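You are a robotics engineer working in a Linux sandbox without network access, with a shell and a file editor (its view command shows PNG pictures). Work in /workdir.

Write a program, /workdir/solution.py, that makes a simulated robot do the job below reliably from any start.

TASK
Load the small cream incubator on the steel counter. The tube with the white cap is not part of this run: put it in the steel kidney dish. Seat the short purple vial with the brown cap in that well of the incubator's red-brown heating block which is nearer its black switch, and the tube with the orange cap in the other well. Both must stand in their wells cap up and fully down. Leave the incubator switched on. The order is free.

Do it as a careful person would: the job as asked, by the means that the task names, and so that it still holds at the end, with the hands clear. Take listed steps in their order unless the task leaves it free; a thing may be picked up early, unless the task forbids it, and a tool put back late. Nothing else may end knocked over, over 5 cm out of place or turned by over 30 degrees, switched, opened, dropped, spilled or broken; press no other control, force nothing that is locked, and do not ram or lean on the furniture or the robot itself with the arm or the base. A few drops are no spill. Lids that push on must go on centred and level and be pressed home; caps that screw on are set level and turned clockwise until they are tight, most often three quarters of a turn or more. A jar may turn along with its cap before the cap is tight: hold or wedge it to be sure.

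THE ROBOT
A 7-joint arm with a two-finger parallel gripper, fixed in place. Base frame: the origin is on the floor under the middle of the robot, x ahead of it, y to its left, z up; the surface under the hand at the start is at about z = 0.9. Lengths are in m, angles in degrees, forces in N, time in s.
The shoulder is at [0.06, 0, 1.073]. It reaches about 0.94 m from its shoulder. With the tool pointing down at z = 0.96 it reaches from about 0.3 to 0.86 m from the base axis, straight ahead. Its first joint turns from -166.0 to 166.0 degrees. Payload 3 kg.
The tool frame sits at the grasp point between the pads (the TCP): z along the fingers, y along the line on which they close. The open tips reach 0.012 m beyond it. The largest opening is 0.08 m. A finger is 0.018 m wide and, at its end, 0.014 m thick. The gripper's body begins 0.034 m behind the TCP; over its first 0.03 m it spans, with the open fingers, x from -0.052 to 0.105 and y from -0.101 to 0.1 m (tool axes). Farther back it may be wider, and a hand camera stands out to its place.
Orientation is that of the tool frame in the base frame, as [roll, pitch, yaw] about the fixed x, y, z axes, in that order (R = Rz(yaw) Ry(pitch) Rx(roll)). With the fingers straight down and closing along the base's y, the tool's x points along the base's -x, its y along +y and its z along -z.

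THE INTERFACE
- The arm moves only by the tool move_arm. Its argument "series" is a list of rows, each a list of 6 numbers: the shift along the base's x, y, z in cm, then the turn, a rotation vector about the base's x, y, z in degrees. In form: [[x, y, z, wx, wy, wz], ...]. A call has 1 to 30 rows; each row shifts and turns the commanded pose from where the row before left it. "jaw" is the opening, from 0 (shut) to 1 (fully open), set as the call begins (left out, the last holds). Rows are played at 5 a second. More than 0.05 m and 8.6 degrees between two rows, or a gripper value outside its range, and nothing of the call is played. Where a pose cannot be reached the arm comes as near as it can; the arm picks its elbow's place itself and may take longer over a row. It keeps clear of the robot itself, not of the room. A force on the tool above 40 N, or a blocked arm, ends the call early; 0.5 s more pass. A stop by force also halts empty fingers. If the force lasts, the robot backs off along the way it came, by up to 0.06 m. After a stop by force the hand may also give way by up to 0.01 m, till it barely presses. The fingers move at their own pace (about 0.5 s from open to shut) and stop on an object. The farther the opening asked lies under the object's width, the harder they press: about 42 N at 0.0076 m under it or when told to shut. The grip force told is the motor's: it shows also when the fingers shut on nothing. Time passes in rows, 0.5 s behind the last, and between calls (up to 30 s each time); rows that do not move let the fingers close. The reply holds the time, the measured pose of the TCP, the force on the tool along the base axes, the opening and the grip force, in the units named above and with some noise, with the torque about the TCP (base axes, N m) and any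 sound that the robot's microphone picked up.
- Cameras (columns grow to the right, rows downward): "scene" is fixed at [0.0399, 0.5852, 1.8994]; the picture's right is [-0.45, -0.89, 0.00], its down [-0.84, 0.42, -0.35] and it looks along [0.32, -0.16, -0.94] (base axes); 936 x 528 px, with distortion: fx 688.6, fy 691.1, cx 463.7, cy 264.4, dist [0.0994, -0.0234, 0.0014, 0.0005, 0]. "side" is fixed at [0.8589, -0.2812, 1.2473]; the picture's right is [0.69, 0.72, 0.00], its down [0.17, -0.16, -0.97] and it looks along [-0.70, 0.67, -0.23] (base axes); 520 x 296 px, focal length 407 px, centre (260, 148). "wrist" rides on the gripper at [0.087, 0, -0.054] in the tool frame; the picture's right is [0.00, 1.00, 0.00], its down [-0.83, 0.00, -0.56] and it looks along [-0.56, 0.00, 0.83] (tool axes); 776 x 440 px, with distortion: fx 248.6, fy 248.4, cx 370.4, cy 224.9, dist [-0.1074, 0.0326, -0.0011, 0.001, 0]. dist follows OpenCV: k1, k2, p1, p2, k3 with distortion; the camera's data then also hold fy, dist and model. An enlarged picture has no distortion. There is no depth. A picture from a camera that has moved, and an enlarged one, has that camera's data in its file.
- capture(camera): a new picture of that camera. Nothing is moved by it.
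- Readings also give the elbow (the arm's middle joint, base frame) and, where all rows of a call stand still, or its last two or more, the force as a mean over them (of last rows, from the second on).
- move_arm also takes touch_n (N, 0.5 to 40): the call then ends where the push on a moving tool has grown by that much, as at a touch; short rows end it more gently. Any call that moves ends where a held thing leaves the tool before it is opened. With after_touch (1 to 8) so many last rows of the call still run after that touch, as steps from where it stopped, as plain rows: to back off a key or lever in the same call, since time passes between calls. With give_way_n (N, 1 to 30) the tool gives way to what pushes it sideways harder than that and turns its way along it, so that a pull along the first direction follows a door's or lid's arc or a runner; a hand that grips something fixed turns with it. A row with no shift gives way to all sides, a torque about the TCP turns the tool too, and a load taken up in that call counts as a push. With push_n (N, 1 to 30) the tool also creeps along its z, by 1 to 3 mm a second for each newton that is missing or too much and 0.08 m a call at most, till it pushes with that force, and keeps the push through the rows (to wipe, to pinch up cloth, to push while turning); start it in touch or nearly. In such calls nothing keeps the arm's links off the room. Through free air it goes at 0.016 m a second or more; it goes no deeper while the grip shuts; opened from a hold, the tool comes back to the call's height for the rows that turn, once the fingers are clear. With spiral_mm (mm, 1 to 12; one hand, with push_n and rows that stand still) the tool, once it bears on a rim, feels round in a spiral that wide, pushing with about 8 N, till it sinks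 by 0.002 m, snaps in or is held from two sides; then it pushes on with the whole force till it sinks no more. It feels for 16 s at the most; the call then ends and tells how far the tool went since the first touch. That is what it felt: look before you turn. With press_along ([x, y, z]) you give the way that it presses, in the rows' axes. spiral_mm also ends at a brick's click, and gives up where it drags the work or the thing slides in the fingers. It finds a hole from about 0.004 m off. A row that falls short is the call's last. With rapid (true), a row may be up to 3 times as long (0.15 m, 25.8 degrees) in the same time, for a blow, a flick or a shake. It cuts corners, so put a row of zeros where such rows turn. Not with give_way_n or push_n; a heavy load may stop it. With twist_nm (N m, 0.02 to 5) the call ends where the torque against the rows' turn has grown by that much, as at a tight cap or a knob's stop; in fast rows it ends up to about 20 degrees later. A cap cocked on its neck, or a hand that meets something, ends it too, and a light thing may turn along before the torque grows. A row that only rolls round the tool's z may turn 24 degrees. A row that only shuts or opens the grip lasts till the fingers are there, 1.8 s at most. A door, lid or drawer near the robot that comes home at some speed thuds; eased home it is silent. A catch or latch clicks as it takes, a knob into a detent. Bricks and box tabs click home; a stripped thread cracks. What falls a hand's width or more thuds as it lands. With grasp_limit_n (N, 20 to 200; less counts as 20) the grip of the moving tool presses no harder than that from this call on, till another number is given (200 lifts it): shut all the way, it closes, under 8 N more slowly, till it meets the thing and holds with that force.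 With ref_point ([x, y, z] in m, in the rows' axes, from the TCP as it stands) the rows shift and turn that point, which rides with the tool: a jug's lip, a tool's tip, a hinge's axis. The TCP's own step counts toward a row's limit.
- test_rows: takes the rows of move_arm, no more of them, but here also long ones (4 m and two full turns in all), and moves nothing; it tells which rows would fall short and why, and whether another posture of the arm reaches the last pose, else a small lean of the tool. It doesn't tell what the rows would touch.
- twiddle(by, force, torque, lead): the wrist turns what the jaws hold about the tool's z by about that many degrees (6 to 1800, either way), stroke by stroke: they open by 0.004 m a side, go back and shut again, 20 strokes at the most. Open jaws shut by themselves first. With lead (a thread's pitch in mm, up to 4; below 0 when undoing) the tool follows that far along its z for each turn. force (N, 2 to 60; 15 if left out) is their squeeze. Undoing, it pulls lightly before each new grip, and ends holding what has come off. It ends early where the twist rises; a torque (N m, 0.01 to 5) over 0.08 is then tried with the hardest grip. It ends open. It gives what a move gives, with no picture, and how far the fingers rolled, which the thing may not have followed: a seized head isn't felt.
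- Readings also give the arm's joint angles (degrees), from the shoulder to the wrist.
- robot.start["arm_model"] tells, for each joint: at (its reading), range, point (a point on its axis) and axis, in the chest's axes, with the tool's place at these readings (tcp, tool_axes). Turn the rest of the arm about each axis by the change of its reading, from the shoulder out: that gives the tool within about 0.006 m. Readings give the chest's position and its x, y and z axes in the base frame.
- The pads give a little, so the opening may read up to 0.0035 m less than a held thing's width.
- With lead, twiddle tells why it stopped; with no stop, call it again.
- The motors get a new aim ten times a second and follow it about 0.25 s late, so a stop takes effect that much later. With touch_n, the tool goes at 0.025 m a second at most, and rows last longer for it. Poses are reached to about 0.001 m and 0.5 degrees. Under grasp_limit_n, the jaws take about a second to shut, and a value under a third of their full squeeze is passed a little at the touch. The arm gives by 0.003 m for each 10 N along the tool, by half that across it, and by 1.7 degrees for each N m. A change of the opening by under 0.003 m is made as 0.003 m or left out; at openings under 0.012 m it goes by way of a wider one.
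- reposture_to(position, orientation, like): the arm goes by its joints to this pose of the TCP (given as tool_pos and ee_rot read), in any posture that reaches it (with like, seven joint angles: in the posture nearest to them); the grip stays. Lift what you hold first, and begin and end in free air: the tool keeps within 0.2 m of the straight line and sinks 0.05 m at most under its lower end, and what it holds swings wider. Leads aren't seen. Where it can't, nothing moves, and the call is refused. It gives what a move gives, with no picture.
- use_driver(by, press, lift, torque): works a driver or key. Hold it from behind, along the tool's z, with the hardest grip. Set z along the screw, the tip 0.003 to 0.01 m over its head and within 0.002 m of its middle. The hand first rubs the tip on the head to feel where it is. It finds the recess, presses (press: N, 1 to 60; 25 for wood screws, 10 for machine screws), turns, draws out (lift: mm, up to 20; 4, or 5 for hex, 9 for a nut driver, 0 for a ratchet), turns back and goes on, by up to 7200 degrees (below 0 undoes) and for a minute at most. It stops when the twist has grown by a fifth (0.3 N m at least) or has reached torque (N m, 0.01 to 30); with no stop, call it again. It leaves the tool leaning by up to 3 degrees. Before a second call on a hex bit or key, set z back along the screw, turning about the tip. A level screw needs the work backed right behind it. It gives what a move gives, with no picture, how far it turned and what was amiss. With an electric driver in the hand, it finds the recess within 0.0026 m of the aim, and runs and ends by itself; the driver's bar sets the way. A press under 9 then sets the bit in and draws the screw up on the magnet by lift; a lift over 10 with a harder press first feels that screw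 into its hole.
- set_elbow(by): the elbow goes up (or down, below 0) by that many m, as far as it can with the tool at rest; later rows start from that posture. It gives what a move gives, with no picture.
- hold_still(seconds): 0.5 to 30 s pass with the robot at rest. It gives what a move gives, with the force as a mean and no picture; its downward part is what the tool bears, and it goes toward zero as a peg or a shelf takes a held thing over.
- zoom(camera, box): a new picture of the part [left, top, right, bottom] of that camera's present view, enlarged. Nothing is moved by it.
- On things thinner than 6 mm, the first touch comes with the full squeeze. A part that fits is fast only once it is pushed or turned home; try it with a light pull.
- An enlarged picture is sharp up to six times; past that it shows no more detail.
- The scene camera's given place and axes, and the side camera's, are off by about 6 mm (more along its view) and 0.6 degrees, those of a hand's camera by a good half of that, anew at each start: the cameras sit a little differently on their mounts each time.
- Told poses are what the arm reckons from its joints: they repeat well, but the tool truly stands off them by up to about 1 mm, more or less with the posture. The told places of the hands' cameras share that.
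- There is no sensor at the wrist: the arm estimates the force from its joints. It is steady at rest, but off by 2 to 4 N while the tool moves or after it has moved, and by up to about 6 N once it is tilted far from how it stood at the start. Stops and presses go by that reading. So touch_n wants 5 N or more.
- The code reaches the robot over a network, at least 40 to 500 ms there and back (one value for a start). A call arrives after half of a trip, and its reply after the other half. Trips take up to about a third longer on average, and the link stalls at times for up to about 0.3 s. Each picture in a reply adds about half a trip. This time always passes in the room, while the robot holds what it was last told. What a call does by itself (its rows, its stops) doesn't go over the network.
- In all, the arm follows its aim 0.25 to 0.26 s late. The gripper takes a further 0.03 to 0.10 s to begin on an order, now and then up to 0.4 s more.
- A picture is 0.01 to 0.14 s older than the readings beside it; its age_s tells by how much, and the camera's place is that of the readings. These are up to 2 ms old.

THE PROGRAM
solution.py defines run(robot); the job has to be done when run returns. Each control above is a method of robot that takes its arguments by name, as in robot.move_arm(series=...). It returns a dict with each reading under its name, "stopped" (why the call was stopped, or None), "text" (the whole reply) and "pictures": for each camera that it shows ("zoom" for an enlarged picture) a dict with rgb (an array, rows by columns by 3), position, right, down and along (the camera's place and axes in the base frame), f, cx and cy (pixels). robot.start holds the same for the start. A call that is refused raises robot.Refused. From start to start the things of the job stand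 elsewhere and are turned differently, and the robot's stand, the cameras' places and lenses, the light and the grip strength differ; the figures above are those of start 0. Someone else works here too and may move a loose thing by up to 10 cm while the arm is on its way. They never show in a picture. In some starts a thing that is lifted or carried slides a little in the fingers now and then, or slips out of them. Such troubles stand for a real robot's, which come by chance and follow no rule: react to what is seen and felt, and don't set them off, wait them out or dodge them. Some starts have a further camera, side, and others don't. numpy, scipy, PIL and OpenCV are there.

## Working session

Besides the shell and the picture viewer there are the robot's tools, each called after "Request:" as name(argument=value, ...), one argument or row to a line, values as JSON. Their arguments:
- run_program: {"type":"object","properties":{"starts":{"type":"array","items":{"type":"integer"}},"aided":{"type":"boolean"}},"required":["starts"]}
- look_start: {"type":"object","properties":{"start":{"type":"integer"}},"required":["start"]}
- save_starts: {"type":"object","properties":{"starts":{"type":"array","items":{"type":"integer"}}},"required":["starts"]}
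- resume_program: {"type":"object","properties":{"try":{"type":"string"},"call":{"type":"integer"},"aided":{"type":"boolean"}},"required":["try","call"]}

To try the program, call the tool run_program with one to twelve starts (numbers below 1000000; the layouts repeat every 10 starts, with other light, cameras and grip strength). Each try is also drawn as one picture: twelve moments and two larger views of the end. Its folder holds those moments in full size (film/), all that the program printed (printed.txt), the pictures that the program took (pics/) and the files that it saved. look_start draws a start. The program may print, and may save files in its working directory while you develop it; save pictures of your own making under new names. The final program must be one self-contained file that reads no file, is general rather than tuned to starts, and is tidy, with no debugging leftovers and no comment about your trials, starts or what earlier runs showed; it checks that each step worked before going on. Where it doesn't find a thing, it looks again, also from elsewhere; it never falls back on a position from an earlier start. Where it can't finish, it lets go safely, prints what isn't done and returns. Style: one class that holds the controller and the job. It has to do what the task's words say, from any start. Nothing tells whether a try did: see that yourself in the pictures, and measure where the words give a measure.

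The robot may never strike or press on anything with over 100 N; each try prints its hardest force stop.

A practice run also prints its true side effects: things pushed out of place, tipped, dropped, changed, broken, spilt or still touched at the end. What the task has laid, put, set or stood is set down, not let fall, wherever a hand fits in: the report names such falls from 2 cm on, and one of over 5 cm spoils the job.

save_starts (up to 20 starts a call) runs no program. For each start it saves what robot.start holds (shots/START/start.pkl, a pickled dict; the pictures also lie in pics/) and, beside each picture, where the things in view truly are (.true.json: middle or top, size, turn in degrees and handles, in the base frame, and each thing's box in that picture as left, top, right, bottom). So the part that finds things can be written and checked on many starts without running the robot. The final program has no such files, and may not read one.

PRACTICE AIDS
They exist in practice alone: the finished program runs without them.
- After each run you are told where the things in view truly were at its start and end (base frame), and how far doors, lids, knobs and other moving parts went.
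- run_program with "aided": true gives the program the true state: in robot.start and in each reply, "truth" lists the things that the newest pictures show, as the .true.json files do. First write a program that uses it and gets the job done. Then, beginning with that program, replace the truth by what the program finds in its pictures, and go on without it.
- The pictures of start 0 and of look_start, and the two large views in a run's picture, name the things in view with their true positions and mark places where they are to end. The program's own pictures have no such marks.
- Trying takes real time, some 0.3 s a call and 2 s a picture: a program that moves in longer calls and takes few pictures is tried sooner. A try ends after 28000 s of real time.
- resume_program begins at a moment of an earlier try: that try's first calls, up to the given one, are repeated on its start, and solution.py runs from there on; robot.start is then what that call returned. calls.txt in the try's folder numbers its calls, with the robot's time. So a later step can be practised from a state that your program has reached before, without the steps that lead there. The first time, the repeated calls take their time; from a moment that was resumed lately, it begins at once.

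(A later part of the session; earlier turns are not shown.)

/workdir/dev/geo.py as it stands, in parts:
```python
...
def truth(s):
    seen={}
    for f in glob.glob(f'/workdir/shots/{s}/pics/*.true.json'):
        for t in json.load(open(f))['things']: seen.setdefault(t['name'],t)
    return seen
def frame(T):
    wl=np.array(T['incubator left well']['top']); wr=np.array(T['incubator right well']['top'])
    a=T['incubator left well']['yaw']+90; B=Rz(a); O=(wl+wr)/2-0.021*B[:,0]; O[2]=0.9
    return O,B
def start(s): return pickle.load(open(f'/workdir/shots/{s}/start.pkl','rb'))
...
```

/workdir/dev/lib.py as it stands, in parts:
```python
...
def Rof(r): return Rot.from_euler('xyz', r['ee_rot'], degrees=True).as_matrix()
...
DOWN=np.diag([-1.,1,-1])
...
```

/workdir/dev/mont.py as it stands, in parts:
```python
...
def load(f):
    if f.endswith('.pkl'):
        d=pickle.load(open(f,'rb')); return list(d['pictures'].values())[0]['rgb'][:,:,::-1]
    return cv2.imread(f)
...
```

View /workdir/v/a.png

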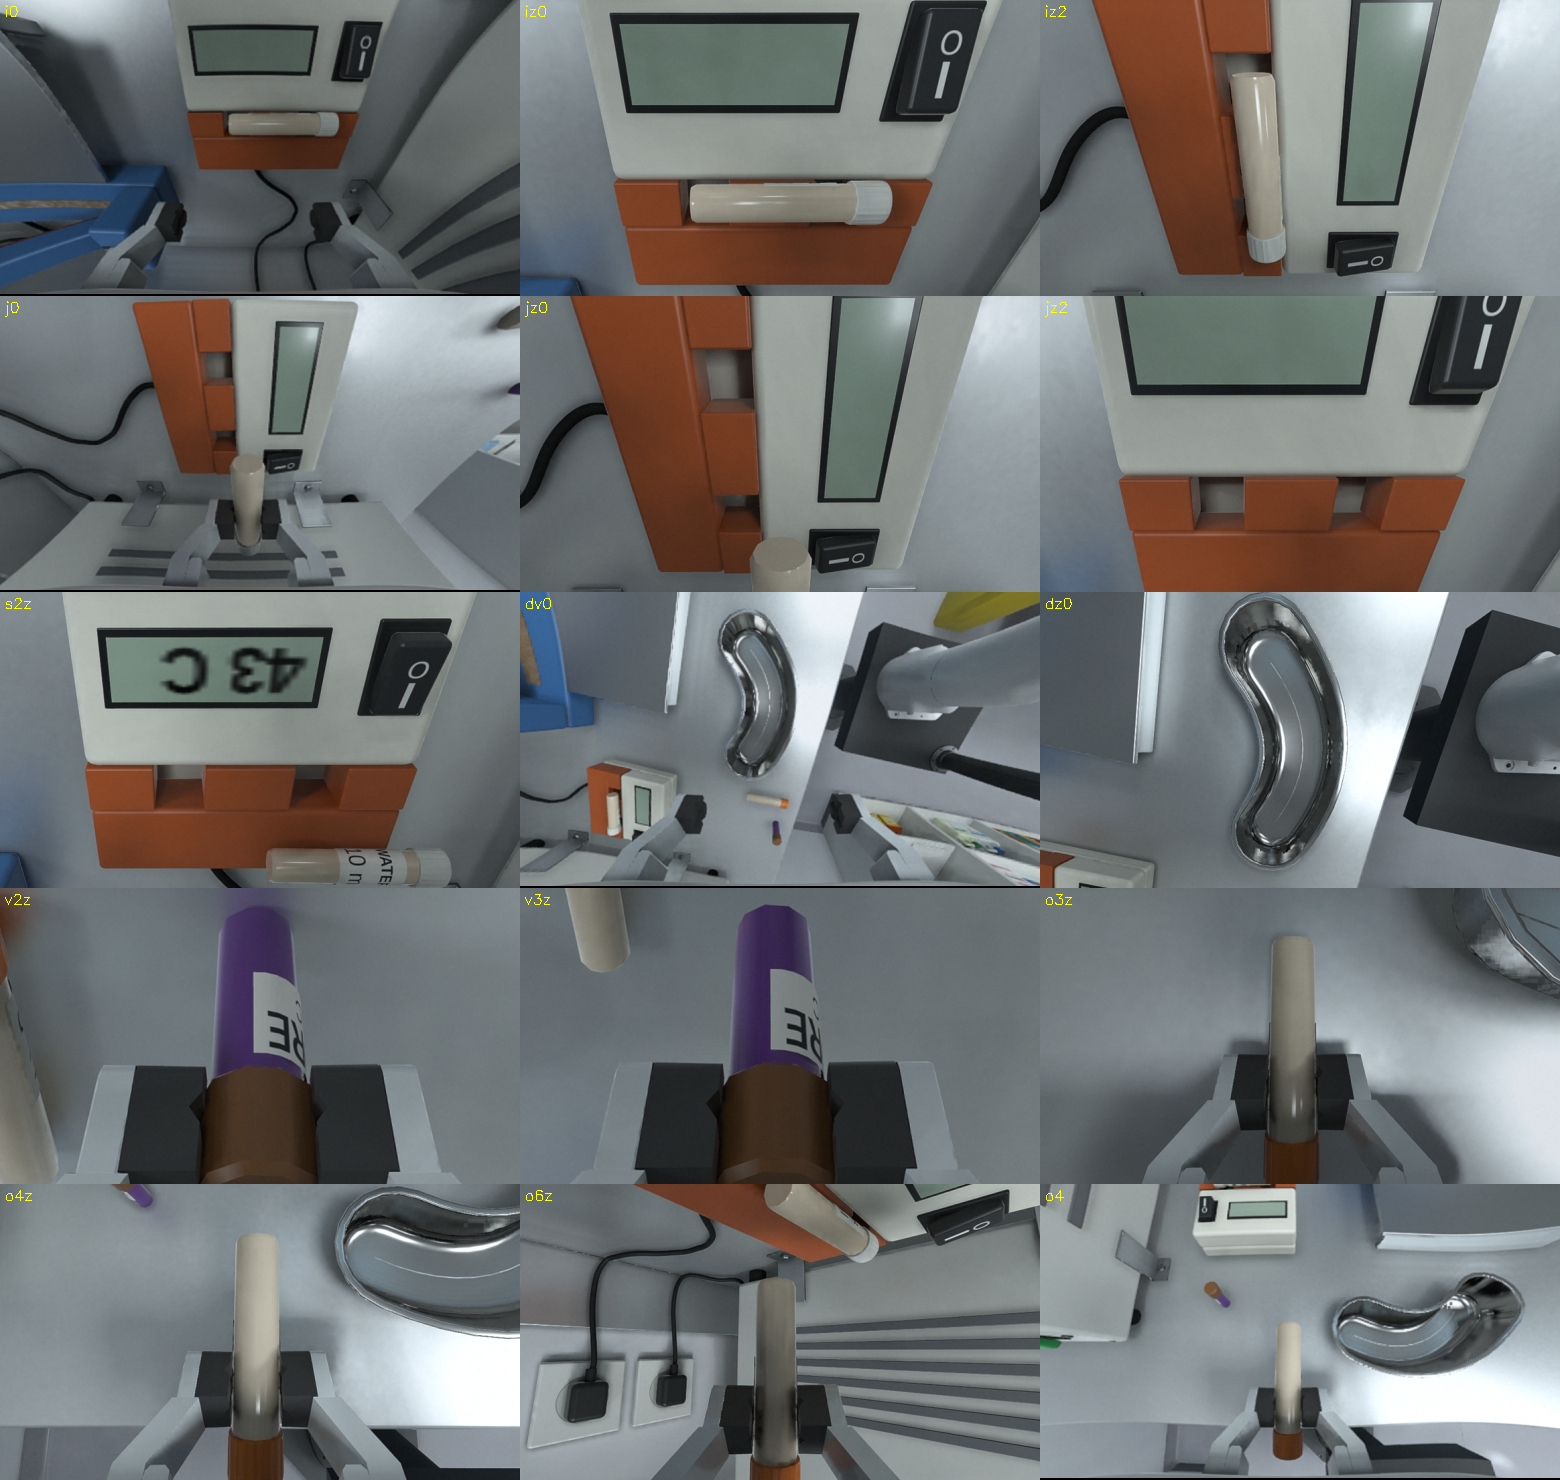

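```bash
cd /workdir; python - <<'E'
import sys; sys.path.insert(0,'dev')
from geo import *
T=truth(0)
for k,t in T.items(): print({a:b for a,b in t.items() if a!='box'})
for s in range(20):
    r=start(s); O,B=frame(truth(s)); R=Rof(r)
    print(s,np.round(B.T@(np.array(r['tool_pos'])-O),3),'yaw',round(np.degrees(np.arctan2(*(B.T@R@DOWN)[[1,0],0]))),'shoulder',np.round(B.T@(np.array([.06,0,1.073])-O),2),r['ee_rot'])
print(start(0)['arm_model']); print([k for k in start(0)])
E
```

```text
{'name': 'counterweight tube', 'centre': [0.283, 0.672, 0.956], 'size': [0.017, 0.016, 0.08], 'yaw': -135.0, 'tilt': 90, 'foot_top_z': [0.948, 0.964]}
{'name': 'kidney dish', 'centre': [0.391, 0.233, 0.921], 'size': [0.25, 0.115, 0.042], 'yaw': 178.0, 'tilt': 0, 'foot_top_z': [0.9, 0.942]}
{'name': 'spore test vial', 'centre': [0.298, 0.53, 0.926], 'size': [0.016, 0.016, 0.052], 'yaw': 121.0, 'tilt': 0, 'foot_top_z': [0.9, 0.952]}
{'name': 'incubator left well', 'top': [0.269, 0.694, 0.92], 'size': [0.022, 0.022], 'yaw': -45.0}
{'name': 'cell fluid tube', 'centre': [0.141, 0.438, 0.908], 'size': [0.017, 0.016, 0.08], 'yaw': -45.0, 'tilt': 90, 'foot_top_z': [0.9, 0.916]}
{'name': 'incubator right well', 'top': [0.312, 0.651, 0.92], 'size': [0.022, 0.022], 'yaw': -45.0}
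{'name': 'incubator switch', 'centre': [0.217, 0.669, 0.953], 'handles': [[0.216, 0.669, 0.958]], 'moves': 'turns', 'axis': [-0.71, 0.71, 0.0], 'pivot': [0.217, 0.67, 0.951], 'now': -12.0, 'shut_open': [-12.0, 12.0]}
{'name': 'sealer arm', 'centre': [0.614, 0.517, 1.048], 'handles': [[0.672, 0.46, 1.112]], 'moves': 'turns', 'axis': [0.71, 0.71, 0.0], 'pivot': [0.484, 0.647, 0.97], 'now': -24.0, 'shut_open': [-24.0, 0.0]}
{'name': 'heat sealer', 'centre': [0.539, 0.483, 0.95], 'size': [0.36, 0.245, 0.1], 'yaw': -45.0, 'tilt': 0, 'foot_top_z': [0.9, 1.0]}
{'name': 'sealing time slider', 'centre': [0.472, 0.642, 1.008], 'handles': [[0.472, 0.642, 1.009]], 'moves': 'slides', 'axis': [0.71, -0.71, 0.0], 'now': 0.012, 'shut_open': [0.0, 0.024]}
0 [-0.174 -0.355  0.325] yaw -45 shoulder [-0.62 -0.31  0.17] [180.0, 0.0, -180.0]
1 [-0.082 -0.23   0.362] yaw -45 shoulder [-0.57 -0.31  0.17] [-180.0, 0.0, 180.0]
2 [-0.181 -0.062  0.376] yaw 0 shoulder [-0.55 -0.37  0.17] [-180.0, 0.0, -180.0]
3 [-0.466  0.228  0.365] yaw 0 shoulder [-0.65 -0.27  0.17] [-180.0, 0.0, -180.0]
4 [-0.322 -0.057  0.371] yaw 0 shoulder [-0.55 -0.37  0.17] [179.9, 0.0, -180.0]
5 [-0.077 -0.248  0.396] yaw 0 shoulder [-0.55 -0.32  0.17] [180.0, 0.1, 180.0]
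6 [-0.389  0.093  0.328] yaw 0 shoulder [-0.6  -0.32  0.17] [180.0, 0.0, 179.9]
7 [-0.457  0.069  0.338] yaw 0 shoulder [-0.6  -0.32  0.17] [-180.0, 0.0, 179.9]
8 [-0.131 -0.331  0.405] yaw 0 shoulder [-0.6  -0.32  0.17] [-180.0, 0.0, -180.0]
9 [-0.388 -0.034  0.355] yaw -45 shoulder [-0.67 -0.36  0.17] [179.8, 0.0, -179.9]
10 [-0.174 -0.028  0.376] yaw -45 shoulder [-0.62 -0.31  0.17] [-180.0, 0.0, 180.0]
11 [-0.161 -0.086  0.354] yaw -45 shoulder [-0.57 -0.31  0.17] [180.0, 0.0, 180.0]
12 [-0.264 -0.202  0.335] yaw 0 shoulder [-0.55 -0.37  0.17] [-179.9, -0.1, -180.0]
13 [-0.305 -0.46   0.389] yaw 0 shoulder [-0.65 -0.27  0.17] [180.0, 0.0, 180.0]
14 [-0.207 -0.316  0.377] yaw 0 shoulder [-0.55 -0.37  0.17] [180.0, 0.0, 180.0]
15 [-0.083 -0.253  0.319] yaw 0 shoulder [-0.55 -0.32  0.17] [-180.0, 0.0, -179.9]
16 [-0.23  -0.323  0.314] yaw 0 shoulder [-0.6  -0.32  0.17] [-180.0, 0.0, 179.9]
17 [-0.127 -0.304  0.354] yaw 0 shoulder [-0.6  -0.32  0.17] [180.0, -0.1, -179.8]
18 [-0.184 -0.244  0.332] yaw 0 shoulder [-0.6  -0.32  0.17] [-180.0, -0.1, -179.9]
19 [-0.273 -0.45   0.415] yaw -45 shoulder [-0.67 -0.36  0.17] [-180.0, 0.0, -180.0]
{'at': [37.11, -20.67, 1.99, 117.81, 0.71, 82.84, 38.87], 'range': [[-164.0, 164.0], [-99.0, 99.0], [-164.0, 164.0], [6.0, 174.0], [-164.0, 164.0], [-33.0, 179.0], [-209.0, 119.0]], 'point': [[0.06, 0.0, 0.0], [0.06, 0.0, 0.0], [-0.029, -0.0673, 0.2957], [0.0308, -0.0185, 0.3248], [0.3348, 0.228, 0.3588], [0.3348, 0.228, 0.3588], [0.4033, 0.2832, 0.2518]], 'axis': [[0.0, 0.0, 1.0], [-0.6033, 0.7975, 0.0], [-0.2815, -0.213, 0.9356], [-0.6289, 0.7774, -0.0123], [0.7724, 0.6229, -0.1244], [-0.6277, 0.7784, 0.0], [0.0001, 0.0001, -1.0]], 'slides': [False, False, False, False, False, False, False], 'tcp': [0.4033, 0.2832, 0.1518], 'tool_axes':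 [[-1.0, -0.0002, -0.0001], [-0.0002, 1.0, 0.0001], [0.0001, 0.0001, -1.0]]}
['stopped', 'text', 'clock', 'tool_pos', 'ee_rot', 'contact_force', 'ft_torque', 'finger_gap', 'finger_force', 'joint angles', 'elbow', 'chest position', 'chest axes', 'pictures', 'arm_model']
```

```bash
cd /workdir; df -h . | tail -1; du -sh runs; ls runs/005_start4/pics | head -12; cat runs/005_start4/pics/$(ls runs/005_start4/pics | grep zoom | grep json | head -1); echo; python - <<'E'
import pickle
d=pickle.load(open('runs/005_start4/dz0.pkl','rb')); print(d['text']); c=d['pictures']['zoom']; print({k:(v if k!='rgb' else v.shape) for k,v in c.items()})
d=pickle.load(open('runs/005_start4/dv0.pkl','rb')); c=d['pictures']['wrist']; print({k:(v if k!='rgb' else v.shape) for k,v in c.items()})
E
```

```text
/dev/vda        252G  1.7G   80G   3% /
190M	runs
000_scene.json
000_scene.png
000_side.json
000_side.png
000_wrist.json
000_wrist.png
002_wrist.json
002_wrist.png
005_wrist.json
005_wrist.png
006_zoom.json
006_zoom.png
{"position": [0.4012, 0.1313, 1.1888], "right": [-0.975, -0.2223, 0.0004], "down": [-0.2156, 0.9461, 0.2415], "along": [-0.0541, 0.2354, -0.9704], "f": 383.2, "cx": 386.8, "cy": 327.3, "age_s": 0.03}
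1.54 times; it has an f, cx and cy of its own
{'position': array([0.4012, 0.1313, 1.1888]), 'right': array([-9.750e-01, -2.223e-01,  4.000e-04]), 'down': array([-0.2156,  0.9461,  0.2415]), 'along': array([-0.0541,  0.2354, -0.9704]), 'f': 383.2, 'cx': 386.8, 'cy': 327.3, 'age_s': 0.03, 'rgb': (443, 776, 3)}
{'position': array([0.4011, 0.1315, 1.1888]), 'right': array([-9.748e-01, -2.231e-01,  8.000e-04]), 'down': array([-0.2163,  0.946 ,  0.2414]), 'along': array([-0.0545,  0.2352, -0.9704]), 'f': 248.6, 'cx': 370.4, 'cy': 224.9, 'fy': 248.4, 'dist': array([-0.1074,  0.0326, -0.0011,  0.001 ,  0.    ]), 'model': 'radial', 'age_s': 0.05, 'rgb': (440, 776, 3)}
```

```bash
mkdir -p /workdir/src; cd /workdir; cat > src/head.py <<'E'
"""Load the incubator: white-capped tube into the dish, vial and orange-capped tube into the wells, power on.

All planning is done in the bench frame: its origin lies on the counter under the middle of the
incubator, x points toward the wall, y toward the switch's side, z up. Lengths in m, angles in degrees.
"""
from collections import namedtuple

import cv2
import numpy as np
from scipy.optimize import least_squares
from scipy.spatial.transform import Rotation

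UP = np.array([0.0, 0.0, 1.0])
DOWN = np.diag([-1.0, 1.0, -1.0])

Rod = namedtuple("Rod", "name length radius cap_radius cap_length body cap well")
WHITE = Rod("tube with the white cap", 0.080, 0.0079, 0.0085, 0.014, "beige", "white", None)
VIAL = Rod("purple vial", 0.052, 0.0065, 0.0080, 0.016, "purple", "brown", (0.021, 0.030))
ORANGE = Rod("tube with the orange cap", 0.080, 0.0079, 0.0085, 0.014, "beige", "orange", (0.021, -0.030))
RODS = (WHITE, VIAL, ORANGE)

Lie = namedtuple("Lie", "foot axis")  # where a rod is: the middle of its bottom, and the way to its cap
Pose = namedtuple("Pose", "position axes")
View = namedtuple("View", "rgb origin axes focal centre hand gap")

BLOCK_TOP, WELL_FLOOR = 0.048, 0.020
SWITCH_ON_END = np.array([-0.018, 0.050, 0.057])
DISH_RIM, DISH_FLOOR = 0.042, 0.004
LAY_BY = [(-0.19, -0.06), (-0.19, 0.0), (-0.19, -0.12), (-0.15, -0.03), (-0.23, -0.09)]

# What stands on the counter, as boxes: x from, x to, y from, y to, top.
FURNITURE = [
    (-0.070, 0.070, -0.070, 0.070, BLOCK_TOP),  # incubator
    (-0.050, -0.018, 0.038, 0.062, 0.062),  # its switch
    (-0.260, 0.500, 0.150, 0.700, 0.600),  # autoclave
    (-0.160, 0.250, 0.120, 0.150, 0.060),  # its brackets
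    (-0.065, 0.200, -0.470, -0.188, 0.062),  # sealer table
    (0.095, 0.210, -0.500, -0.125, 0.160),  # sealer
    (0.095, 0.210, -0.540, -0.230, 0.250),  # its arm
    (-0.120, 0.500, -1.000, -0.640, 0.450),  # drying cabinet
    (-0.200, -0.120, -0.740, -0.660, 0.040),  # needle guide
    (0.320, 0.500, -1.000, 0.700, 0.900),  # wall
]
MAP_CORNER, MAP_CELL, MAP_SHAPE = np.array([-0.6, -1.0]), 0.002, (850, 550)

# The hand behind its fingers, as boxes in the tool frame: low corner, high corner.
HAND = [
    ((-0.022, -0.101, -0.050), (0.022, 0.101, -0.036)),
    ((-0.030, -0.101, -0.130), (0.030, 0.101, -0.050)),
    ((-0.052, -0.040, -0.090), (-0.030, 0.040, -0.046)),
    ((0.070, -0.014, -0.090), (0.107, 0.014, -0.048)),
    ((0.030, -0.014, -0.110), (0.090, 0.014, -0.075)),
    ((-0.055, -0.055, -0.270), (0.055, 0.055, -0.110)),
]
FULL_GAP, GRIP_FORCE, TOUCH_FORCE = 0.08, 30, 6


class Setback(Exception):
    """A step did not work out; the job goes on from what the cameras then show."""


def unit(vector):
    vector = np.asarray(vector, float)
    return vector / np.maximum(np.linalg.norm(vector, axis=-1, keepdims=True), 1e-9)


def rotation(vector):
    return Rotation.from_rotvec(vector, degrees=True).as_matrix()


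def turn_between(axes, goal):
    return Rotation.from_matrix(goal @ axes.T).as_rotvec(degrees=True)


def heading(vector):
    return np.degrees(np.arctan2(vector[1], vector[0]))


def hand_axes(yaw, lean_x=0.0, lean_y=0.0):
    """Tool axes of a hand that points down, is turned by yaw and then leant about a level axis."""
    return rotation([lean_x, lean_y, 0]) @ rotation(yaw * UP) @ DOWN


def box_points(low, high, step=0.01):
    ticks = [np.linspace(a, b, int(np.ceil((b - a) / step)) + 1) for a, b in zip(low, high)]
    return np.stack(np.meshgrid(*ticks), -1).reshape(-1, 3)


def finger_points(gap):
    """Points of the two fingers in the tool frame, one array each."""
    finger = box_points((-0.009, 0.0, -0.036), (0.009, 0.014, 0.012), 0.006)
    finger[:, 1] = gap / 2 + finger[:, 1] * (1 + 23 * (0.012 - finger[:, 2]))
    return finger, finger * [1, -1, 1]


def along(rod, lie, count=9):
    """Points on a rod's axis, from its foot to its top."""
    return lie.foot + np.linspace(0, rod.length, count)[:, None] * lie.axis

E
cat > src/arm.py <<'E'

class IncubatorLoader:
    def __init__(self, robot):
        self.robot = robot
        self.reading = robot.start
        self.bench = Pose(np.array([0.0, 0.0, 0.9]), np.eye(3))
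        self.hand_body = np.vstack([box_points(low, high) for low, high in HAND])
        self.mount_error = np.zeros(6)  # of the wrist camera: shift, then turn, in its own axes
        self.dish = None  # x, y, yaw
        self.lies = {}  # where each rod was last seen
        self.held = None  # the rod in the fingers
        self.grip = None  # its lie in the tool frame
        self.tints = {}

    # ---------------------------------------------------------------- the arm

    @property
    def hand(self):
        axes = Rotation.from_euler("xyz", self.reading["ee_rot"], degrees=True).as_matrix()
        return Pose(self.to_bench(self.reading["tool_pos"]), self.bench.axes.T @ axes)

    @property
    def gap(self):
        return self.reading["finger_gap"]

    @property
    def shoulder(self):
        model = self.robot.start["arm_model"]
        return self.to_bench(np.add(self.robot.start["chest position"], model["point"][0]))

    def to_bench(self, point):
        return (np.asarray(point, float) - self.bench.position) @ self.bench.axes

    def rows(self, poses, start=None):
        """The rows that lead the hand through these poses."""
        poses = [start or self.hand, *poses]
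        return [[*(100 * self.bench.axes @ (b.position - a.position)).tolist(),
                 *(self.bench.axes @ turn_between(a.axes, b.axes)).tolist()] for a, b in zip(poses, poses[1:])]

    def play(self, rows, **options):
        """Play rows; tell whether a touch ended them. Any other stop is a setback."""
        for first in range(0, len(rows), 30):
            self.reading = self.robot.move_arm(series=rows[first:first + 30], **options)
            stop = self.reading["stopped"]
            if self.held and self.gap < 0.008:
                rod, self.held = self.held, None
                self.lies[rod] = self.lie_in_bench(self.grip)
                raise Setback(f"the {rod.name} slipped out of the fingers")
            if stop and "as was asked" in stop:
                return True
            if stop:
                raise Setback(stop)
        return False

    def move(self, position, axes=None, **options):
        """Move the hand on a straight line; tell whether a touch ended it."""
        row = np.array(self.rows([Pose(np.asarray(position), self.hand.axes if axes is None else axes)])[0])
        count = int(max(np.linalg.norm(row[:3]) / 2, np.linalg.norm(row[3:]) / 8)) + 1
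        return self.play([(row / count).tolist()] * count, **options)

    def rise(self, height):
        self.move(self.hand.position + height * UP)

    def set_gap(self, gap):
        self.play([[0.0] * 6] * 2, jaw=float(np.clip(gap / FULL_GAP, 0, 1)), grasp_limit_n=GRIP_FORCE)

    def in_reach(self, poses):
        kept = np.unique(np.linspace(0, len(poses) - 1, 30).round().astype(int))
        try:
            return not self.robot.test_rows(series=self.rows([poses[i] for i in kept])).get("would fall short")
        except self.robot.Refused:
            return False

    def posture(self, pose):
        """A pose as x, y, z, yaw and lean, with the yaw counted within the wrist's range."""
        back = -pose.axes[:, 2]
        lean = unit(np.cross(UP, back)) * np.degrees(np.arccos(np.clip(back[2], -1, 1)))
        middle = heading(pose.position - self.shoulder) + 45
        yaw = heading((rotation(-lean) @ pose.axes @ DOWN)[:, 0])
        return np.array([*pose.position, middle + (yaw - middle + 180) % 360 - 180, *lean[:2]])

    def effort(self, pose):
        """How awkward a pose is for the arm, in degrees of turning; infinite if it is out of the question."""
        goal, now = self.posture(pose), self.posture(self.hand)
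        home = self.shoulder - pose.position
        roll = abs(goal[3] - heading(-home) - 45)
        lean = np.linalg.norm(goal[4:])
        back = -pose.axes[:, 2]
        outward = 1 - unit(back[:2]) @ unit(home[:2])
        wrist = 0.207 * back + 0.088 * unit(home - (home @ back) * back)
        stretch = np.linalg.norm(wrist - home)
        if roll > 140 or lean > 58 or stretch > 0.715 or lean * outward > 45:
            return np.inf
        return (0.3 * np.linalg.norm(goal[3:] - now[3:]) + lean * (0.5 + outward)
                + 2 * max(0, roll - 110) + 3000 * max(0, stretch - 0.695))

    # ---------------------------------------------------------------- keeping clear

    def height_map(self, margin, without=()):
        """The height of what stands on the counter, grown sideways by the margin."""
        heights = np.zeros(MAP_SHAPE, np.float32)
        outlines = [(box_points((x0, y0, 0), (x1, y1, 0), 9), top) for x0, x1, y0, y1, top in FURNITURE]
        if self.dish is not None and "dish" not in without:
            outlines.append((dish_rim(self.dish), DISH_RIM))
        for rod, lie in self.lies.items():
            if rod is not self.held and rod not in without:
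                points = along(rod, lie)
                ring = rod.cap_radius * np.array([rotation(a * UP)[0] for a in range(0, 360, 30)])
                outlines.append(((points[:, None] + ring).reshape(-1, 3),
                                 points[:, 2].max() + rod.cap_radius * np.linalg.norm(lie.axis[:2])))
        for points, top in sorted(outlines, key=lambda outline: outline[1]):
            cells = np.int32(np.round((points[:, :2] - MAP_CORNER) / MAP_CELL))
            cv2.fillPoly(heights, [cv2.convexHull(cells) if top != DISH_RIM else cells], float(top))
        size = 2 * round(margin / MAP_CELL) + 1
        return cv2.dilate(heights, cv2.getStructuringElement(cv2.MORPH_ELLIPSE, (size, size)))

    @staticmethod
    def height_at(heights, points):
        cells = np.clip(np.round((points[..., :2] - MAP_CORNER) / MAP_CELL), 0, np.array(MAP_SHAPE[::-1]) - 1)
        return heights[cells[..., 1].astype(int), cells[..., 0].astype(int)]

    def hand_points(self, gap, with_load=False):
        parts = [self.hand_body, *finger_points(gap)]
        if with_load and self.held:
            ring = self.held.cap_radius * np.array([[0, 1, 0], [0, -1, 0], *np.cross(self.grip.axis, [[0, 1, 0], [0, -1, 0]])])
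            parts.append((along(self.held, self.grip)[:, None] + ring).reshape(-1, 3))
        return np.vstack(parts)

    def clearance(self, heights, points, pose):
        """How far these points of the hand are above what stands under them."""
        placed = pose.position + points @ pose.axes.T
        return np.min(placed[:, 2] - self.height_at(heights, placed))

    def route(self, postures, heights, points):
        """Poses through these postures, raised as far as the hand and its load need."""
        path = [postures[0]]
        for a, b in zip(postures, postures[1:]):
            count = int(max(np.linalg.norm((b - a)[:3]) / 0.02, (abs(b[3] - a[3]) + np.linalg.norm((b - a)[4:])) / 8)) + 1
            path += list(np.linspace(a, b, count + 1)[1:])
        poses = [Pose(p[:3], hand_axes(*p[3:])) for p in path]
        needed = np.array([p.position[2] + max(0, 0.010 - self.clearance(heights, points, p)) for p in poses])
        steps = np.abs(np.arange(len(poses))[:, None] - np.arange(len(poses)))
        raised = np.array([p.position[2] < z for p, z in zip(poses, needed)])
        levels = np.max(needed - 0.02 * np.where(raised, np.maximum(steps - 1, 0), steps), axis=1)
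        climb = np.arange(path[0][2], levels[0], 0.02)[1:]
        return [Pose(np.array([*p.position[:2], z]), p.axes)
                for p, z in [*((poses[0], z) for z in climb), *zip(poses, levels)]]

    def travel(self, goal, then=None):
        """Go to a pose, or as low over it as is clear, on a low route that the arm can follow.

        Tells whether there was such a route; `then` is a further pose that has to be in reach from there.
        """
        heights, points = self.height_map(0.012), self.hand_points(self.gap, with_load=True)
        start, end = self.posture(self.hand), self.posture(goal)
        leaning = min(np.linalg.norm(start[4:]), np.linalg.norm(end[4:])) > 20
        plans = [] if leaning and np.linalg.norm((end - start)[3:]) > 30 else [[start, end]]
        for x, y in [start[:2], end[:2], (-0.2, -0.1), (-0.12, -0.04)]:
            upright = [np.array([x, y, (start[2] + end[2]) / 2, yaw, 0, 0]) for yaw in (start[3], end[3])]
            plans += [[start, upright[0], end], [start, upright[1], end], [start, *upright, end]]
        ceiling = max(start[2], end[2], 0.25) + 0.03
        routes = [self.route(plan, heights, points) for plan in plans]
        routes = [r for r in routes if max(p.position[2] for p in r) < ceiling]
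        routes.sort(key=lambda r: sum(0.1 + p.position[2] for p in r))
        for poses in routes[:4]:
            if self.in_reach(poses + ([then] if then else [])):
                self.play([row for row in self.rows(poses) if np.abs(row).max() > 1e-4] or [[0.0] * 6])
                return True
        return False

    def travel_to_any(self, poses, above=0.0):
        """Go to this height above the first of the poses that can be reached, and return that pose."""
        for pose in poses[:8]:
            if self.travel(Pose(pose.position + above * UP, pose.axes), pose if above else None):
                return pose
        return None

    def lie_in_bench(self, grip):
        return Lie(self.hand.position + self.hand.axes @ grip.foot, self.hand.axes @ grip.axis)

E
cat > src/job.py <<'E'
    # ---------------------------------------------------------------- picking and placing

    def holds(self, lie, grip, gap, without, extra_effort=0.0):
        """Hand poses that join a rod's lie on the bench to its lie in the fingers: (effort, pose), clear ones only."""
        def frame(axis, side):
            side = unit(side - (side @ axis) * axis)
            return np.column_stack([axis, side, np.cross(axis, side)])

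        upright = abs(lie.axis[2]) > 0.8
        level = frame(lie.axis, np.array([0.0, 1.0, 0.0]) if upright else np.cross(UP, lie.axis))
        in_tool = frame(grip.axis, np.array([0.0, 1.0, 0.0]))
        maps = [self.height_map(margin, without) for margin in (0.002, 0.006, 0.012)]
        points = self.hand_points(gap)
        found = []
        for roll in range(0, 360, 10 if upright else 180):
            axes = rotation(roll * lie.axis) @ level @ in_tool.T
            pose = Pose(lie.foot - axes @ grip.foot, axes)
            effort = self.effort(pose) + extra_effort
            if effort < np.inf:
                tight = [self.clearance(heights, points, pose) < -0.002 for heights in maps]
                if not tight[0]:
                    found.append((effort + 40 * sum(tight), pose))
        return found

    def grasps(self, rod):
        """Ways to take a rod where it is, best first: (pose, grip, opening)."""
        lie = self.lies[rod]
        slant = unit([-1, 0, -1])
        station = rod.length - (0.006 if rod is VIAL else 0.026)
        endwise = Lie(np.array([0, 0, rod.length - 0.006]), -UP)
        aslant = Lie(0.008 * unit([-1, 0, 1]) - station * slant, slant)
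        middle = 0.044 if rod is VIAL else rod.length / 2
        across = [Lie(np.array([-side * middle, 0, 0.0055]), np.array([side, 0.0, 0.0])) for side in (1, -1)]
        if lie.axis[2] > 0.8:
            grips = [(endwise, 0), (aslant, 100)] if rod.well else [(aslant, 0)]
        else:
            grips = [(aslant, 0)] * bool(rod.well) + [(grip, 300) for grip in across]
        without = (rod, "dish") if self.in_dish(rod) else (rod,)
        openings = [(0.021, 0)] if self.in_dish(rod) else [(0.036, 0), (0.024, 60)]
        found = [(effort, pose, grip, gap) for grip, penalty in grips for gap, extra in openings
                 for effort, pose in self.holds(lie, grip, gap, without, penalty + extra)]
        return [entry[1:] for entry in sorted(found, key=lambda entry: entry[0])]

    def pick(self, rod):
        """Take a rod, looking at it again from right above until it is where the hand expects it."""
        for _ in range(5):
            grasps = self.grasps(rod)
            if grasps and self.gap > grasps[0][2] + 0.005:
                self.set_gap(grasps[0][2])
            pose = self.travel_to_any([grasp[0] for grasp in grasps], above=0.055)
            if pose is None:
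                raise Setback(f"no way to take the {rod.name}")
            _, grip, gap = next(grasp for grasp in grasps if grasp[0] is pose)
            if abs(self.gap - gap) > 0.003:
                self.set_gap(gap)
            expected = along(rod, self.lies[rod])
            if not self.spot(rod):
                raise Setback(f"the {rod.name} is no longer where it was")
            shift = along(rod, self.lies[rod]) - expected
            if np.abs(shift).max() < 0.002:
                break
        else:
            raise Setback(f"the {rod.name} does not lie still")
        target = pose.position + shift.mean(0)
        self.move([*target[:2], self.hand.position[2]], pose.axes)
        self.move(target, pose.axes, touch_n=TOUCH_FORCE + 2)
        if self.hand.position[2] > target[2] + 0.004:
            raise Setback(f"the fingers met something above the {rod.name}")
        self.set_gap(0)
        if not 0.009 < self.gap < 0.020:
            raise Setback(f"the fingers did not close on the {rod.name}")
        self.held, self.grip = rod, grip
        self.rise(0.02)

    def hover(self, goal, above, gap, without):
        """Bring the held rod to this height above a goal lie, going by how it is seen to sit in the fingers."""
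        for _ in range(5):
            found = sorted(self.holds(goal, self.grip, gap, without), key=lambda entry: entry[0])
            pose = self.travel_to_any([entry[1] for entry in found], above)
            if pose is None:
                return None
            expected = along(self.held, self.grip)
            self.see_grip()
            if np.abs(along(self.held, self.grip) - expected).max() < 0.002:
                break
        return Pose(goal.foot - pose.axes @ self.grip.foot, pose.axes)

    def lower(self, pose):
        """Lower the held rod onto a pose until it touches; tell how far above the pose that was."""
        self.move([*pose.position[:2], self.hand.position[2]], pose.axes)
        touched = self.move(pose.position - 0.006 * UP, pose.axes, touch_n=TOUCH_FORCE)
        return self.hand.position[2] - pose.position[2] if touched else 0.0

    def release(self, gap):
        rod, self.held = self.held, None
        self.lies[rod] = self.lie_in_bench(self.grip)
        self.set_gap(gap)
        self.rise(0.055)

    def put_in_dish(self):
        rod = self.held
        for _ in range(4):
            if not self.spot_dish():
                self.find_dish()
            dish = self.dish
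            lies = [Lie(dish_channel(dish) + (DISH_FLOOR + rod.radius) * UP - rod.length / 2 * axis, axis)
                    for axis in (rotation(dish[2] * UP)[:, 0] * side for side in (1, -1))]
            lies.sort(key=lambda lie: min([e for e, _ in self.holds(lie, self.grip, self.gap, ("dish",))] + [np.inf]))
            pose = self.hover(lies[0], 0.055, self.gap, ("dish",))
            if pose is None:
                return False
            if not self.spot_dish() or np.abs(dish_rim(self.dish) - dish_rim(dish)).max() > 0.003:
                continue
            if self.lower(pose) < 0.008:
                self.release(self.gap + 0.004)
                return True
            self.rise(0.05)
        return False

    def put_in_well(self):
        rod = self.held
        for forward, sideways in [(0, 0), (0, 0), (3, 0), (-3, 0), (0, 3), (0, -3), (6, 0), (-6, 0)]:
            pose = self.hover(Lie(np.array([*rod.well, WELL_FLOOR]), UP), 0.042, 0.030, ())
            if pose is None:
                return False
            side = pose.axes[:, 1]
            nudge = 0.001 * (forward * np.cross(side, UP) + sideways * side)
            if self.lower(Pose(pose.position + nudge, pose.axes)) < 0.014:
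                self.release(0.032)
                return True
            self.rise(0.012)
        return False

    def set_aside(self):
        """Set the held rod down on a free patch of the counter, so that it can be taken anew."""
        rod = self.held
        heights = self.height_map(0.035)
        spots = sorted(LAY_BY, key=lambda spot: self.height_at(heights, box_points(
            (spot[0] - 0.04, spot[1], 0), (spot[0] + 0.04, spot[1], 0))).sum())
        for x, y in spots:
            lying = [Lie(np.array([x, y, rod.cap_radius]) - rod.length / 2 * axis, axis)
                     for axis in (rotation(yaw * UP)[:, 0] for yaw in (180, 225, 270))]
            for lie in [Lie(np.array([x, y, 0.0]), UP)] * (rod is VIAL) + lying:
                pose = self.hover(lie, 0.04, 0.030, ())
                if pose:
                    self.lower(pose)
                    self.release(0.030)
                    return
        raise Setback(f"no place to set the {rod.name} down")

    # ---------------------------------------------------------------- the job

    def in_dish(self, rod):
        if self.dish is None or rod not in self.lies:
            return False
        rim = np.float32(dish_rim(self.dish)[:, :2])
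        return all(point[2] < DISH_RIM and cv2.pointPolygonTest(rim, point[:2].tolist(), False) > 0
                   for point in along(rod, self.lies[rod], 3))

    def is_home(self, rod):
        if rod is self.held or rod not in self.lies:
            return False
        if rod.well is None:
            return self.in_dish(rod)
        foot, axis = self.lies[rod]
        return axis[2] > 0.94 and np.abs(foot[:2] - rod.well).max() < 0.009 and foot[2] < WELL_FLOOR + 0.005

    def deliver(self, rod):
        """Get a rod to its place, taking it anew after a setback; tell whether it is seen to be there."""
        for _ in range(8):
            try:
                if self.held is None:
                    if not self.find(rod):
                        return False
                    if self.is_home(rod):
                        return True
                    self.pick(rod)
                self.see_grip()
                if not (self.put_in_well() if rod.well else self.put_in_dish()):
                    self.set_aside()
            except Setback as setback:
                print(f"Setback: {setback}.")
                self.recover()
        return False

    def recover(self):
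        try:
            if self.held is None and self.gap < 0.021:
                self.set_gap(0.021)
            self.rise(0.02 if self.held else 0.05)
        except Setback as setback:
            print(f"Setback: {setback}.")

    def switch_on(self):
        """Press the rocker's I end until the display shows a reading."""
        for force in (12, 16, 22, 28):
            if self.display_lit():
                return True
            self.set_gap(0)
            poses = [Pose(SWITCH_ON_END + 0.012 * UP, hand_axes(yaw)) for yaw in (90, 75, 105)]
            pose = self.travel_to_any(poses, above=0.018)
            if pose:
                self.move(pose.position + 0.014 * UP, pose.axes)
                self.move(pose.position - 0.012 * UP, pose.axes, touch_n=force)
                self.rise(0.03)
        return self.display_lit()

    def run(self):
        self.find_bench()
        self.survey()
        self.deliver(WHITE)
        self.switch_on()
        self.deliver(VIAL)
        self.deliver(ORANGE)
        self.look_at(np.array([-0.1, -0.1, 0.0]), 0.36)


def run(robot):
    IncubatorLoader(robot).run()
E
cat > src/eye.py <<'E'
    # ---------------------------------------------------------------- pictures

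    def view_of(self, picture, camera):
        """A picture as a distortion-free view in the bench frame."""
        rgb, focal = picture["rgb"], picture["f"]
        centre = np.array([picture["cx"], picture["cy"]])
        if "dist" in picture:
            lens = np.array([[focal, 0, centre[0]], [0, picture["fy"], centre[1]], [0, 0, 1]])
            ideal = np.array([[focal, 0, centre[0]], [0, focal, centre[1]], [0, 0, 1]])
            rgb = cv2.undistort(rgb, lens, np.asarray(picture["dist"], float), None, ideal)
        axes = self.bench.axes.T @ np.column_stack([picture["right"], picture["down"], picture["along"]])
        view = View(rgb, self.to_bench(picture["position"]), axes, focal, centre, self.hand, self.gap)
        return remount(view, self.mount_error) if camera == "wrist" else view

    def capture(self, camera="wrist"):
        return self.view_of(self.robot.capture(camera=camera)["pictures"][camera], camera)

    def close_up(self, points, margin=0.015):
        """An enlarged wrist view of what lies around these points."""
        start = self.robot.start
        picture = start["pictures"]["wrist"]
        tool = Rotation.from_euler("xyz", start["ee_rot"], degrees=True).as_matrix()
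        corners = (points[:, None] + box_points([-margin] * 3, [margin] * 3, 1)).reshape(-1, 3)
        as_at_start = start["tool_pos"] + (corners - self.hand.position) @ self.hand.axes @ tool.T
        seen = (as_at_start - picture["position"]) @ np.column_stack([picture["right"], picture["down"], picture["along"]])
        flat = np.clip(seen[:, :2] / np.maximum(seen[:, 2:], 0.01), -1.6, 1.6)
        lens = np.array([[picture["f"], 0, picture["cx"]], [0, picture["f"], picture["cy"]], [0, 0, 1]])
        pixels = cv2.projectPoints(np.c_[flat, np.ones(len(flat))], np.zeros(3), np.zeros(3), lens,
                                   np.asarray(picture.get("dist", np.zeros(5)), float))[0][:, 0]
        size = np.array(picture["rgb"].shape[1::-1])
        span = size * np.clip(np.max(np.ptp(pixels, axis=0) / size), 0.2, 1)
        low = np.clip((pixels.min(0) + pixels.max(0) - span) / 2, 0, size - span)
        reply = self.robot.zoom(camera="wrist", box=[int(edge) for edge in (*low, *(low + span))])
        return self.view_of(reply["pictures"]["zoom"], "wrist")

    def look_at(self, point, distance, yaws=range(-60, 200, 30), leans=(0, 20)):
        """Aim the wrist camera at a point from above, past the fingers; tell whether that was possible."""
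        in_tool = np.array([0.087, 0, -0.054]) + distance * unit([-0.35, 0, 1])
        tip_home = unit(np.cross(UP, self.shoulder - point))[:2]
        poses = [Pose(point - axes @ in_tool, axes)
                 for axes in (hand_axes(yaw, *(lean * tip_home)) for yaw in yaws for lean in leans)]
        heights, points = self.height_map(0.016), self.hand_points(self.gap, with_load=True)
        poses = [p for p in poses if self.effort(p) < np.inf and self.clearance(heights, points, p) > -0.03]
        return self.travel_to_any(sorted(poses, key=self.effort)) is not None

E
cat > src/geo_fn.py <<'E'

def dish_rim(dish):
    t = np.radians(np.arange(0, 360, 6))
    shape = np.c_[0.125 * np.cos(t), 0.045 * np.sin(t) - 0.016 + 0.035 * np.cos(t) ** 2, np.full(len(t), DISH_RIM)]
    return shape @ rotation(dish[2] * UP).T + [*dish[:2], 0]


def dish_channel(dish):
    return rotation(dish[2] * UP) @ [0, -0.016, 0] + [*dish[:2], 0]


def remount(view, error):
    """A view as it is when the camera sits off its told place by this shift and turn."""
    return view._replace(origin=view.origin + view.axes @ error[:3], axes=view.axes @ rotation(error[3:]))

E
cat > dev/aid.py <<'E'

# ======================= dev harness =======================
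import pickle, json, os, time, traceback
NAME={WHITE:'counterweight tube',VIAL:'spore test vial',ORANGE:'cell fluid tube'}
class Spy:
    def __init__(s,robot):
        s.r=robot; s.start=robot.start; s.Refused=robot.Refused; s.truth={}; s.fresh=set(); s.n=0; s.last=robot.start; s.tag=''; s.f=open('log.txt','w'); s.note(robot.start); s.calls=0
        s.dump(robot.start,'start')
    def log(s,*a): print(f"[{s.calls}] {s.last['clock']:.1f}",*a,file=s.f,flush=True)
    def note(s,r):
        s.fresh=set()
        for t in r.get('truth') or []: s.truth[t['name']]=t; s.fresh.add(t['name'])
    def dump(s,r,kind):
        pics={k:{**v,'rgb':cv2.imencode('.png',v['rgb'])[1]} for k,v in r['pictures'].items()}
        d=dict(pictures=pics,truth=dict(s.truth),fresh=s.fresh,tag=s.tag,kind=kind,state=getattr(s,'state',lambda:{})(),**{k:s.last[k] for k in ('tool_pos','ee_rot','finger_gap','clock')})
        if kind=='start': d.update({k:r[k] for k in ('arm_model','chest position')})
        pickle.dump(d,open(f'p{s.n:03d}.pkl','wb')); s.n+=1
    def __getattr__(s,name):
        def call(**k):
            r=getattr(s.r,name)(**k); s.note(r); s.calls+=1
            if 'tool_pos' in r: s.last=r
            if name in('capture','zoom'): s.dump(r,name); s.log(f'   pic p{s.n-1:03d}',name,s.tag)
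            elif name=='test_rows':
                if r.get('would fall short'): s.log('   short',str(r['would fall short'])[:200])
            else:
                L=s.loader; L.reading=r; p=L.posture(L.hand)
                s.log(name,len(k.get('series',[])),{a:round(b,3) for a,b in k.items() if a!='series' and a!='grasp_limit_n'},np.round(p[:3]*1000,1),np.round(p[3:]).astype(int),'gap',r['finger_gap'],'q',[round(q) for q in r['joint angles']],(r['stopped'] or '')[:60],r.get('heard',''))
            return r
        return call
def true_bench(T):
    wl=np.array(T['incubator left well']['top']); wr=np.array(T['incubator right well']['top'])
    B=rotation((T['incubator left well']['yaw']+90)*UP); O=(wl+wr)/2-0.021*B[:,0]; O[2]=0.9
    return Pose(O,B)
def true_lie(L,rod,T):
    t=T[NAME[rod]]; c=L.to_bench(t['centre']); ti=np.radians(t['tilt']); az=np.radians(t['yaw']-90)
    a=L.bench.axes.T@np.array([np.cos(az)*np.sin(ti),np.sin(az)*np.sin(ti),np.cos(ti)])
    return Lie(c-a*rod.length/2,a)
class Aided(IncubatorLoader):
    def snap(s,tag,points=None,**k):
        s.robot.tag=tag
        return s.capture() if points is None else s.close_up(points,**k)
    def update(s):
        T=s.robot.truth
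        for rod in RODS:
            if NAME[rod] in T and rod is not s.held:
                l=true_lie(s,rod,T)
                if l.axis[2]>0.99: l=Lie(l.foot,UP)
                s.lies[rod]=l
        if 'kidney dish' in T:
            D=T['kidney dish']; s.dish=np.array([*s.to_bench(D['centre'])[:2],D['yaw']-heading(s.bench.axes[:,0])])
    def find_bench(s):
        s.bench=true_bench(s.robot.truth); s.update()
        box=box_points((-.07,-.07,.048),(.07,.07,.048),1)
        for yaws,leans,D in (([0],[0,20],0.22),([100],[0,20],0.17),([180],[20,30],0.2),([50],[35],0.2)):
            s.robot.log('look',yaws,s.look_at(np.array([0,0,.048]),D,yaws,leans)); s.snap('inc'); s.snap('incz',box,margin=0.005)
    def survey(s):
        for p in ([-0.15,-0.04,0],[-0.2,-0.3,0]):
            s.robot.log('look',s.look_at(np.array(p,float),0.34)); s.snap('survey'); s.snap('surveyz',np.array([p],float),margin=0.13)
        s.update()
    def find(s,rod):
        mid=along(rod,s.lies[rod]).mean(0); s.look_at(mid,0.2); s.snap('find '+NAME[rod]); s.update(); s.snap('findz '+NAME[rod],along(rod,s.lies[rod]),margin=0.03); return True
    def spot(s,rod):
        s.snap('spot '+NAME[rod],along(rod,s.lies[rod])); s.update(); return True
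    def spot_dish(s):
        s.snap('dish'); s.update(); return True
    def see_grip(s):
        s.snap('grip '+NAME[s.held],along(s.held,s.lie_in_bench(s.grip)),margin=0.012); t=s.robot.truth[NAME[s.held]]
        c=(s.to_bench(t['centre'])-s.hand.position)@s.hand.axes; c[1]=0
        old=s.lie_in_bench(s.grip).axis; best=None
        for a in np.arange(-40,40,0.5):
            ax=rotation([0,a,0])@s.grip.axis; e=abs(np.degrees(np.arccos(abs((s.hand.axes@ax)[2])))-t['tilt'])+0.05*abs(a)
            if best is None or e<best[0]: best=e,ax
        s.grip=Lie(c-best[1]*s.held.length/2,best[1])
    def display_lit(s):
        s.look_at(np.array([-.03,0,.048]),0.17); s.snap('display',box_points((-.06,-.06,.048),(0,.06,.048),1),margin=0.005)
        return s.robot.truth['incubator switch']['now']>5
def run(robot):
    spy=Spy(robot); L=Aided(spy); spy.loader=L
    spy.state=lambda:dict(held=L.held and L.held.name,grip=L.grip and tuple(L.grip),lies={r.name:tuple(l) for r,l in L.lies.items()},dish=L.dish,bench=tuple(L.bench),mount=L.mount_error)
    L.run()
E
cat src/head.py src/geo_fn.py src/arm.py src/eye.py src/job.py dev/aid.py > solution.py; python -c "import solution"
```

```text
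(no output)
```

Request:
run_program(
  starts=[9],
  aided=true,
)

```text
start 9: the program crashed; ended at 0 s after 1 calls; force stops 0; side effects: none; picture: runs/007_start9/film.png
truly, at the start (base frame, m): counterweight tube middle [0.283, 0.743, 0.956], turned -135.0 degrees; kidney dish middle [0.324, 0.383, 0.921], turned 97.0 degrees; spore test vial middle [0.218, 0.615, 0.926], turned -146.0 degrees; incubator left well top [0.269, 0.764, 0.92], turned -45.0 degrees; cell fluid tube middle [0.141, 0.509, 0.908], turned -45.0 degrees; incubator right well top [0.312, 0.722, 0.92], turned -45.0 degrees; incubator switch middle [0.217, 0.74, 0.953], turned to -12.0 degrees (shut -12.0, open 12.0); autoclave program dial middle [-0.033, 0.724, 1.155], turned to 0.0 degrees (shut 0.0, open 140.0); autoclave start key middle [-0.019, 0.721, 1.065], slid to -0.0 (shut 0.0, open 0.003); autoclave stop key middle [-0.019, 0.721, 1.03], slid to -0.0 (shut 0.0, open 0.003); autoclave lock lever middle [-0.114, 0.774, 1.115], turned to 0.0 degrees (shut 0.0, open 90.0); autoclave switch middle [-0.02, 0.72, 0.971], turned to 12.0 degrees (shut -12.0, open 12.0)
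truly, at the end (base frame, m): counterweight tube middle [0.283, 0.743, 0.956], turned -135.0 degrees; kidney dish middle [0.324, 0.383, 0.921], turned 97.0 degrees; spore test vial middle [0.218, 0.615, 0.926], turned -146.0 degrees; incubator left well top [0.269, 0.764, 0.92], turned -45.0 degrees; cell fluid tube middle [0.141, 0.509, 0.908], turned -45.0 degrees; incubator right well top [0.312, 0.722, 0.92], turned -45.0 degrees; incubator switch middle [0.217, 0.74, 0.953], turned to -12.0 degrees (shut -12.0, open 12.0); autoclave program dial middle [-0.033, 0.724, 1.155], turned to 0.0 degrees (shut 0.0, open 140.0); autoclave start key middle [-0.019, 0.721, 1.065], slid to -0.0 (shut 0.0, open 0.003); autoclave stop key middle [-0.019, 0.721, 1.03], slid to -0.0 (shut 0.0, open 0.003); autoclave lock lever middle [-0.114, 0.774, 1.115], turned to 0.0 degrees (shut 0.0, open 90.0); autoclave switch middle [-0.02, 0.72, 0.971], turned to 12.0 degrees (shut -12.0, open 12.0)
truly, parts that move: incubator switch turns from -12 (shut) to 12 (open) degrees: -12 at the start, -12 to -12 on the way, -12 at the end; autoclave program dial turns from 0 (shut) to 140 (open) degrees: 0 at the start, 0 to 0 on the way, 0 at the end; autoclave start key slides from 0 (shut) to 3 (open) mm: -0 at the start, -0 to -0 on the way, -0 at the end; autoclave stop key slides from 0 (shut) to 3 (open) mm: -0 at the start, -0 to -0 on the way, -0 at the end; autoclave lock lever turns from 0 (shut) to 90 (open) degrees: 0 at the start, 0 to 0 on the way, 0 at the end; autoclave switch turns from -12 (shut) to 12 (open) degrees: 12 at the start, 12 to 12 on the way, 12 at the end
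Traceback (most recent call last):
  File "solution.py", line 636, in run
    spy=Spy(robot); L=Aided(spy); spy.loader=L
  File "solution.py", line 566, in __init__
    s.dump(robot.start,'start')
    ~~~~~~^^^^^^^^^^^^^^^^^^^^^
  File "solution.py", line 573, in dump
    d=dict(pictures=pics,truth=dict(s.truth),fresh=s.fresh,tag=s.tag,kind=kind,state=getattr(s,'state',lambda:{})(),**{k:s.last[k] for k in ('tool_pos','ee_rot','finger_gap','clock')})
                                                                                     ~~~~~~~~~~~~~~~~~~~~~~~~~~~~^^
  File "solution.py", line 578, in call
    r=getattr(s.r,name)(**k); s.note(r); s.calls+=1
Refused: no such method
```

```bash
cd /workdir; sed -i "s/s.r=robot; s.start=robot.start;/s.state=lambda:{}; s.r=robot; s.start=robot.start;/; s/getattr(s,'state',lambda:{})()/s.state()/" dev/aid.py; cat src/head.py src/geo_fn.py src/arm.py src/eye.py src/job.py dev/aid.py > solution.py
```

```text
(no output)
```

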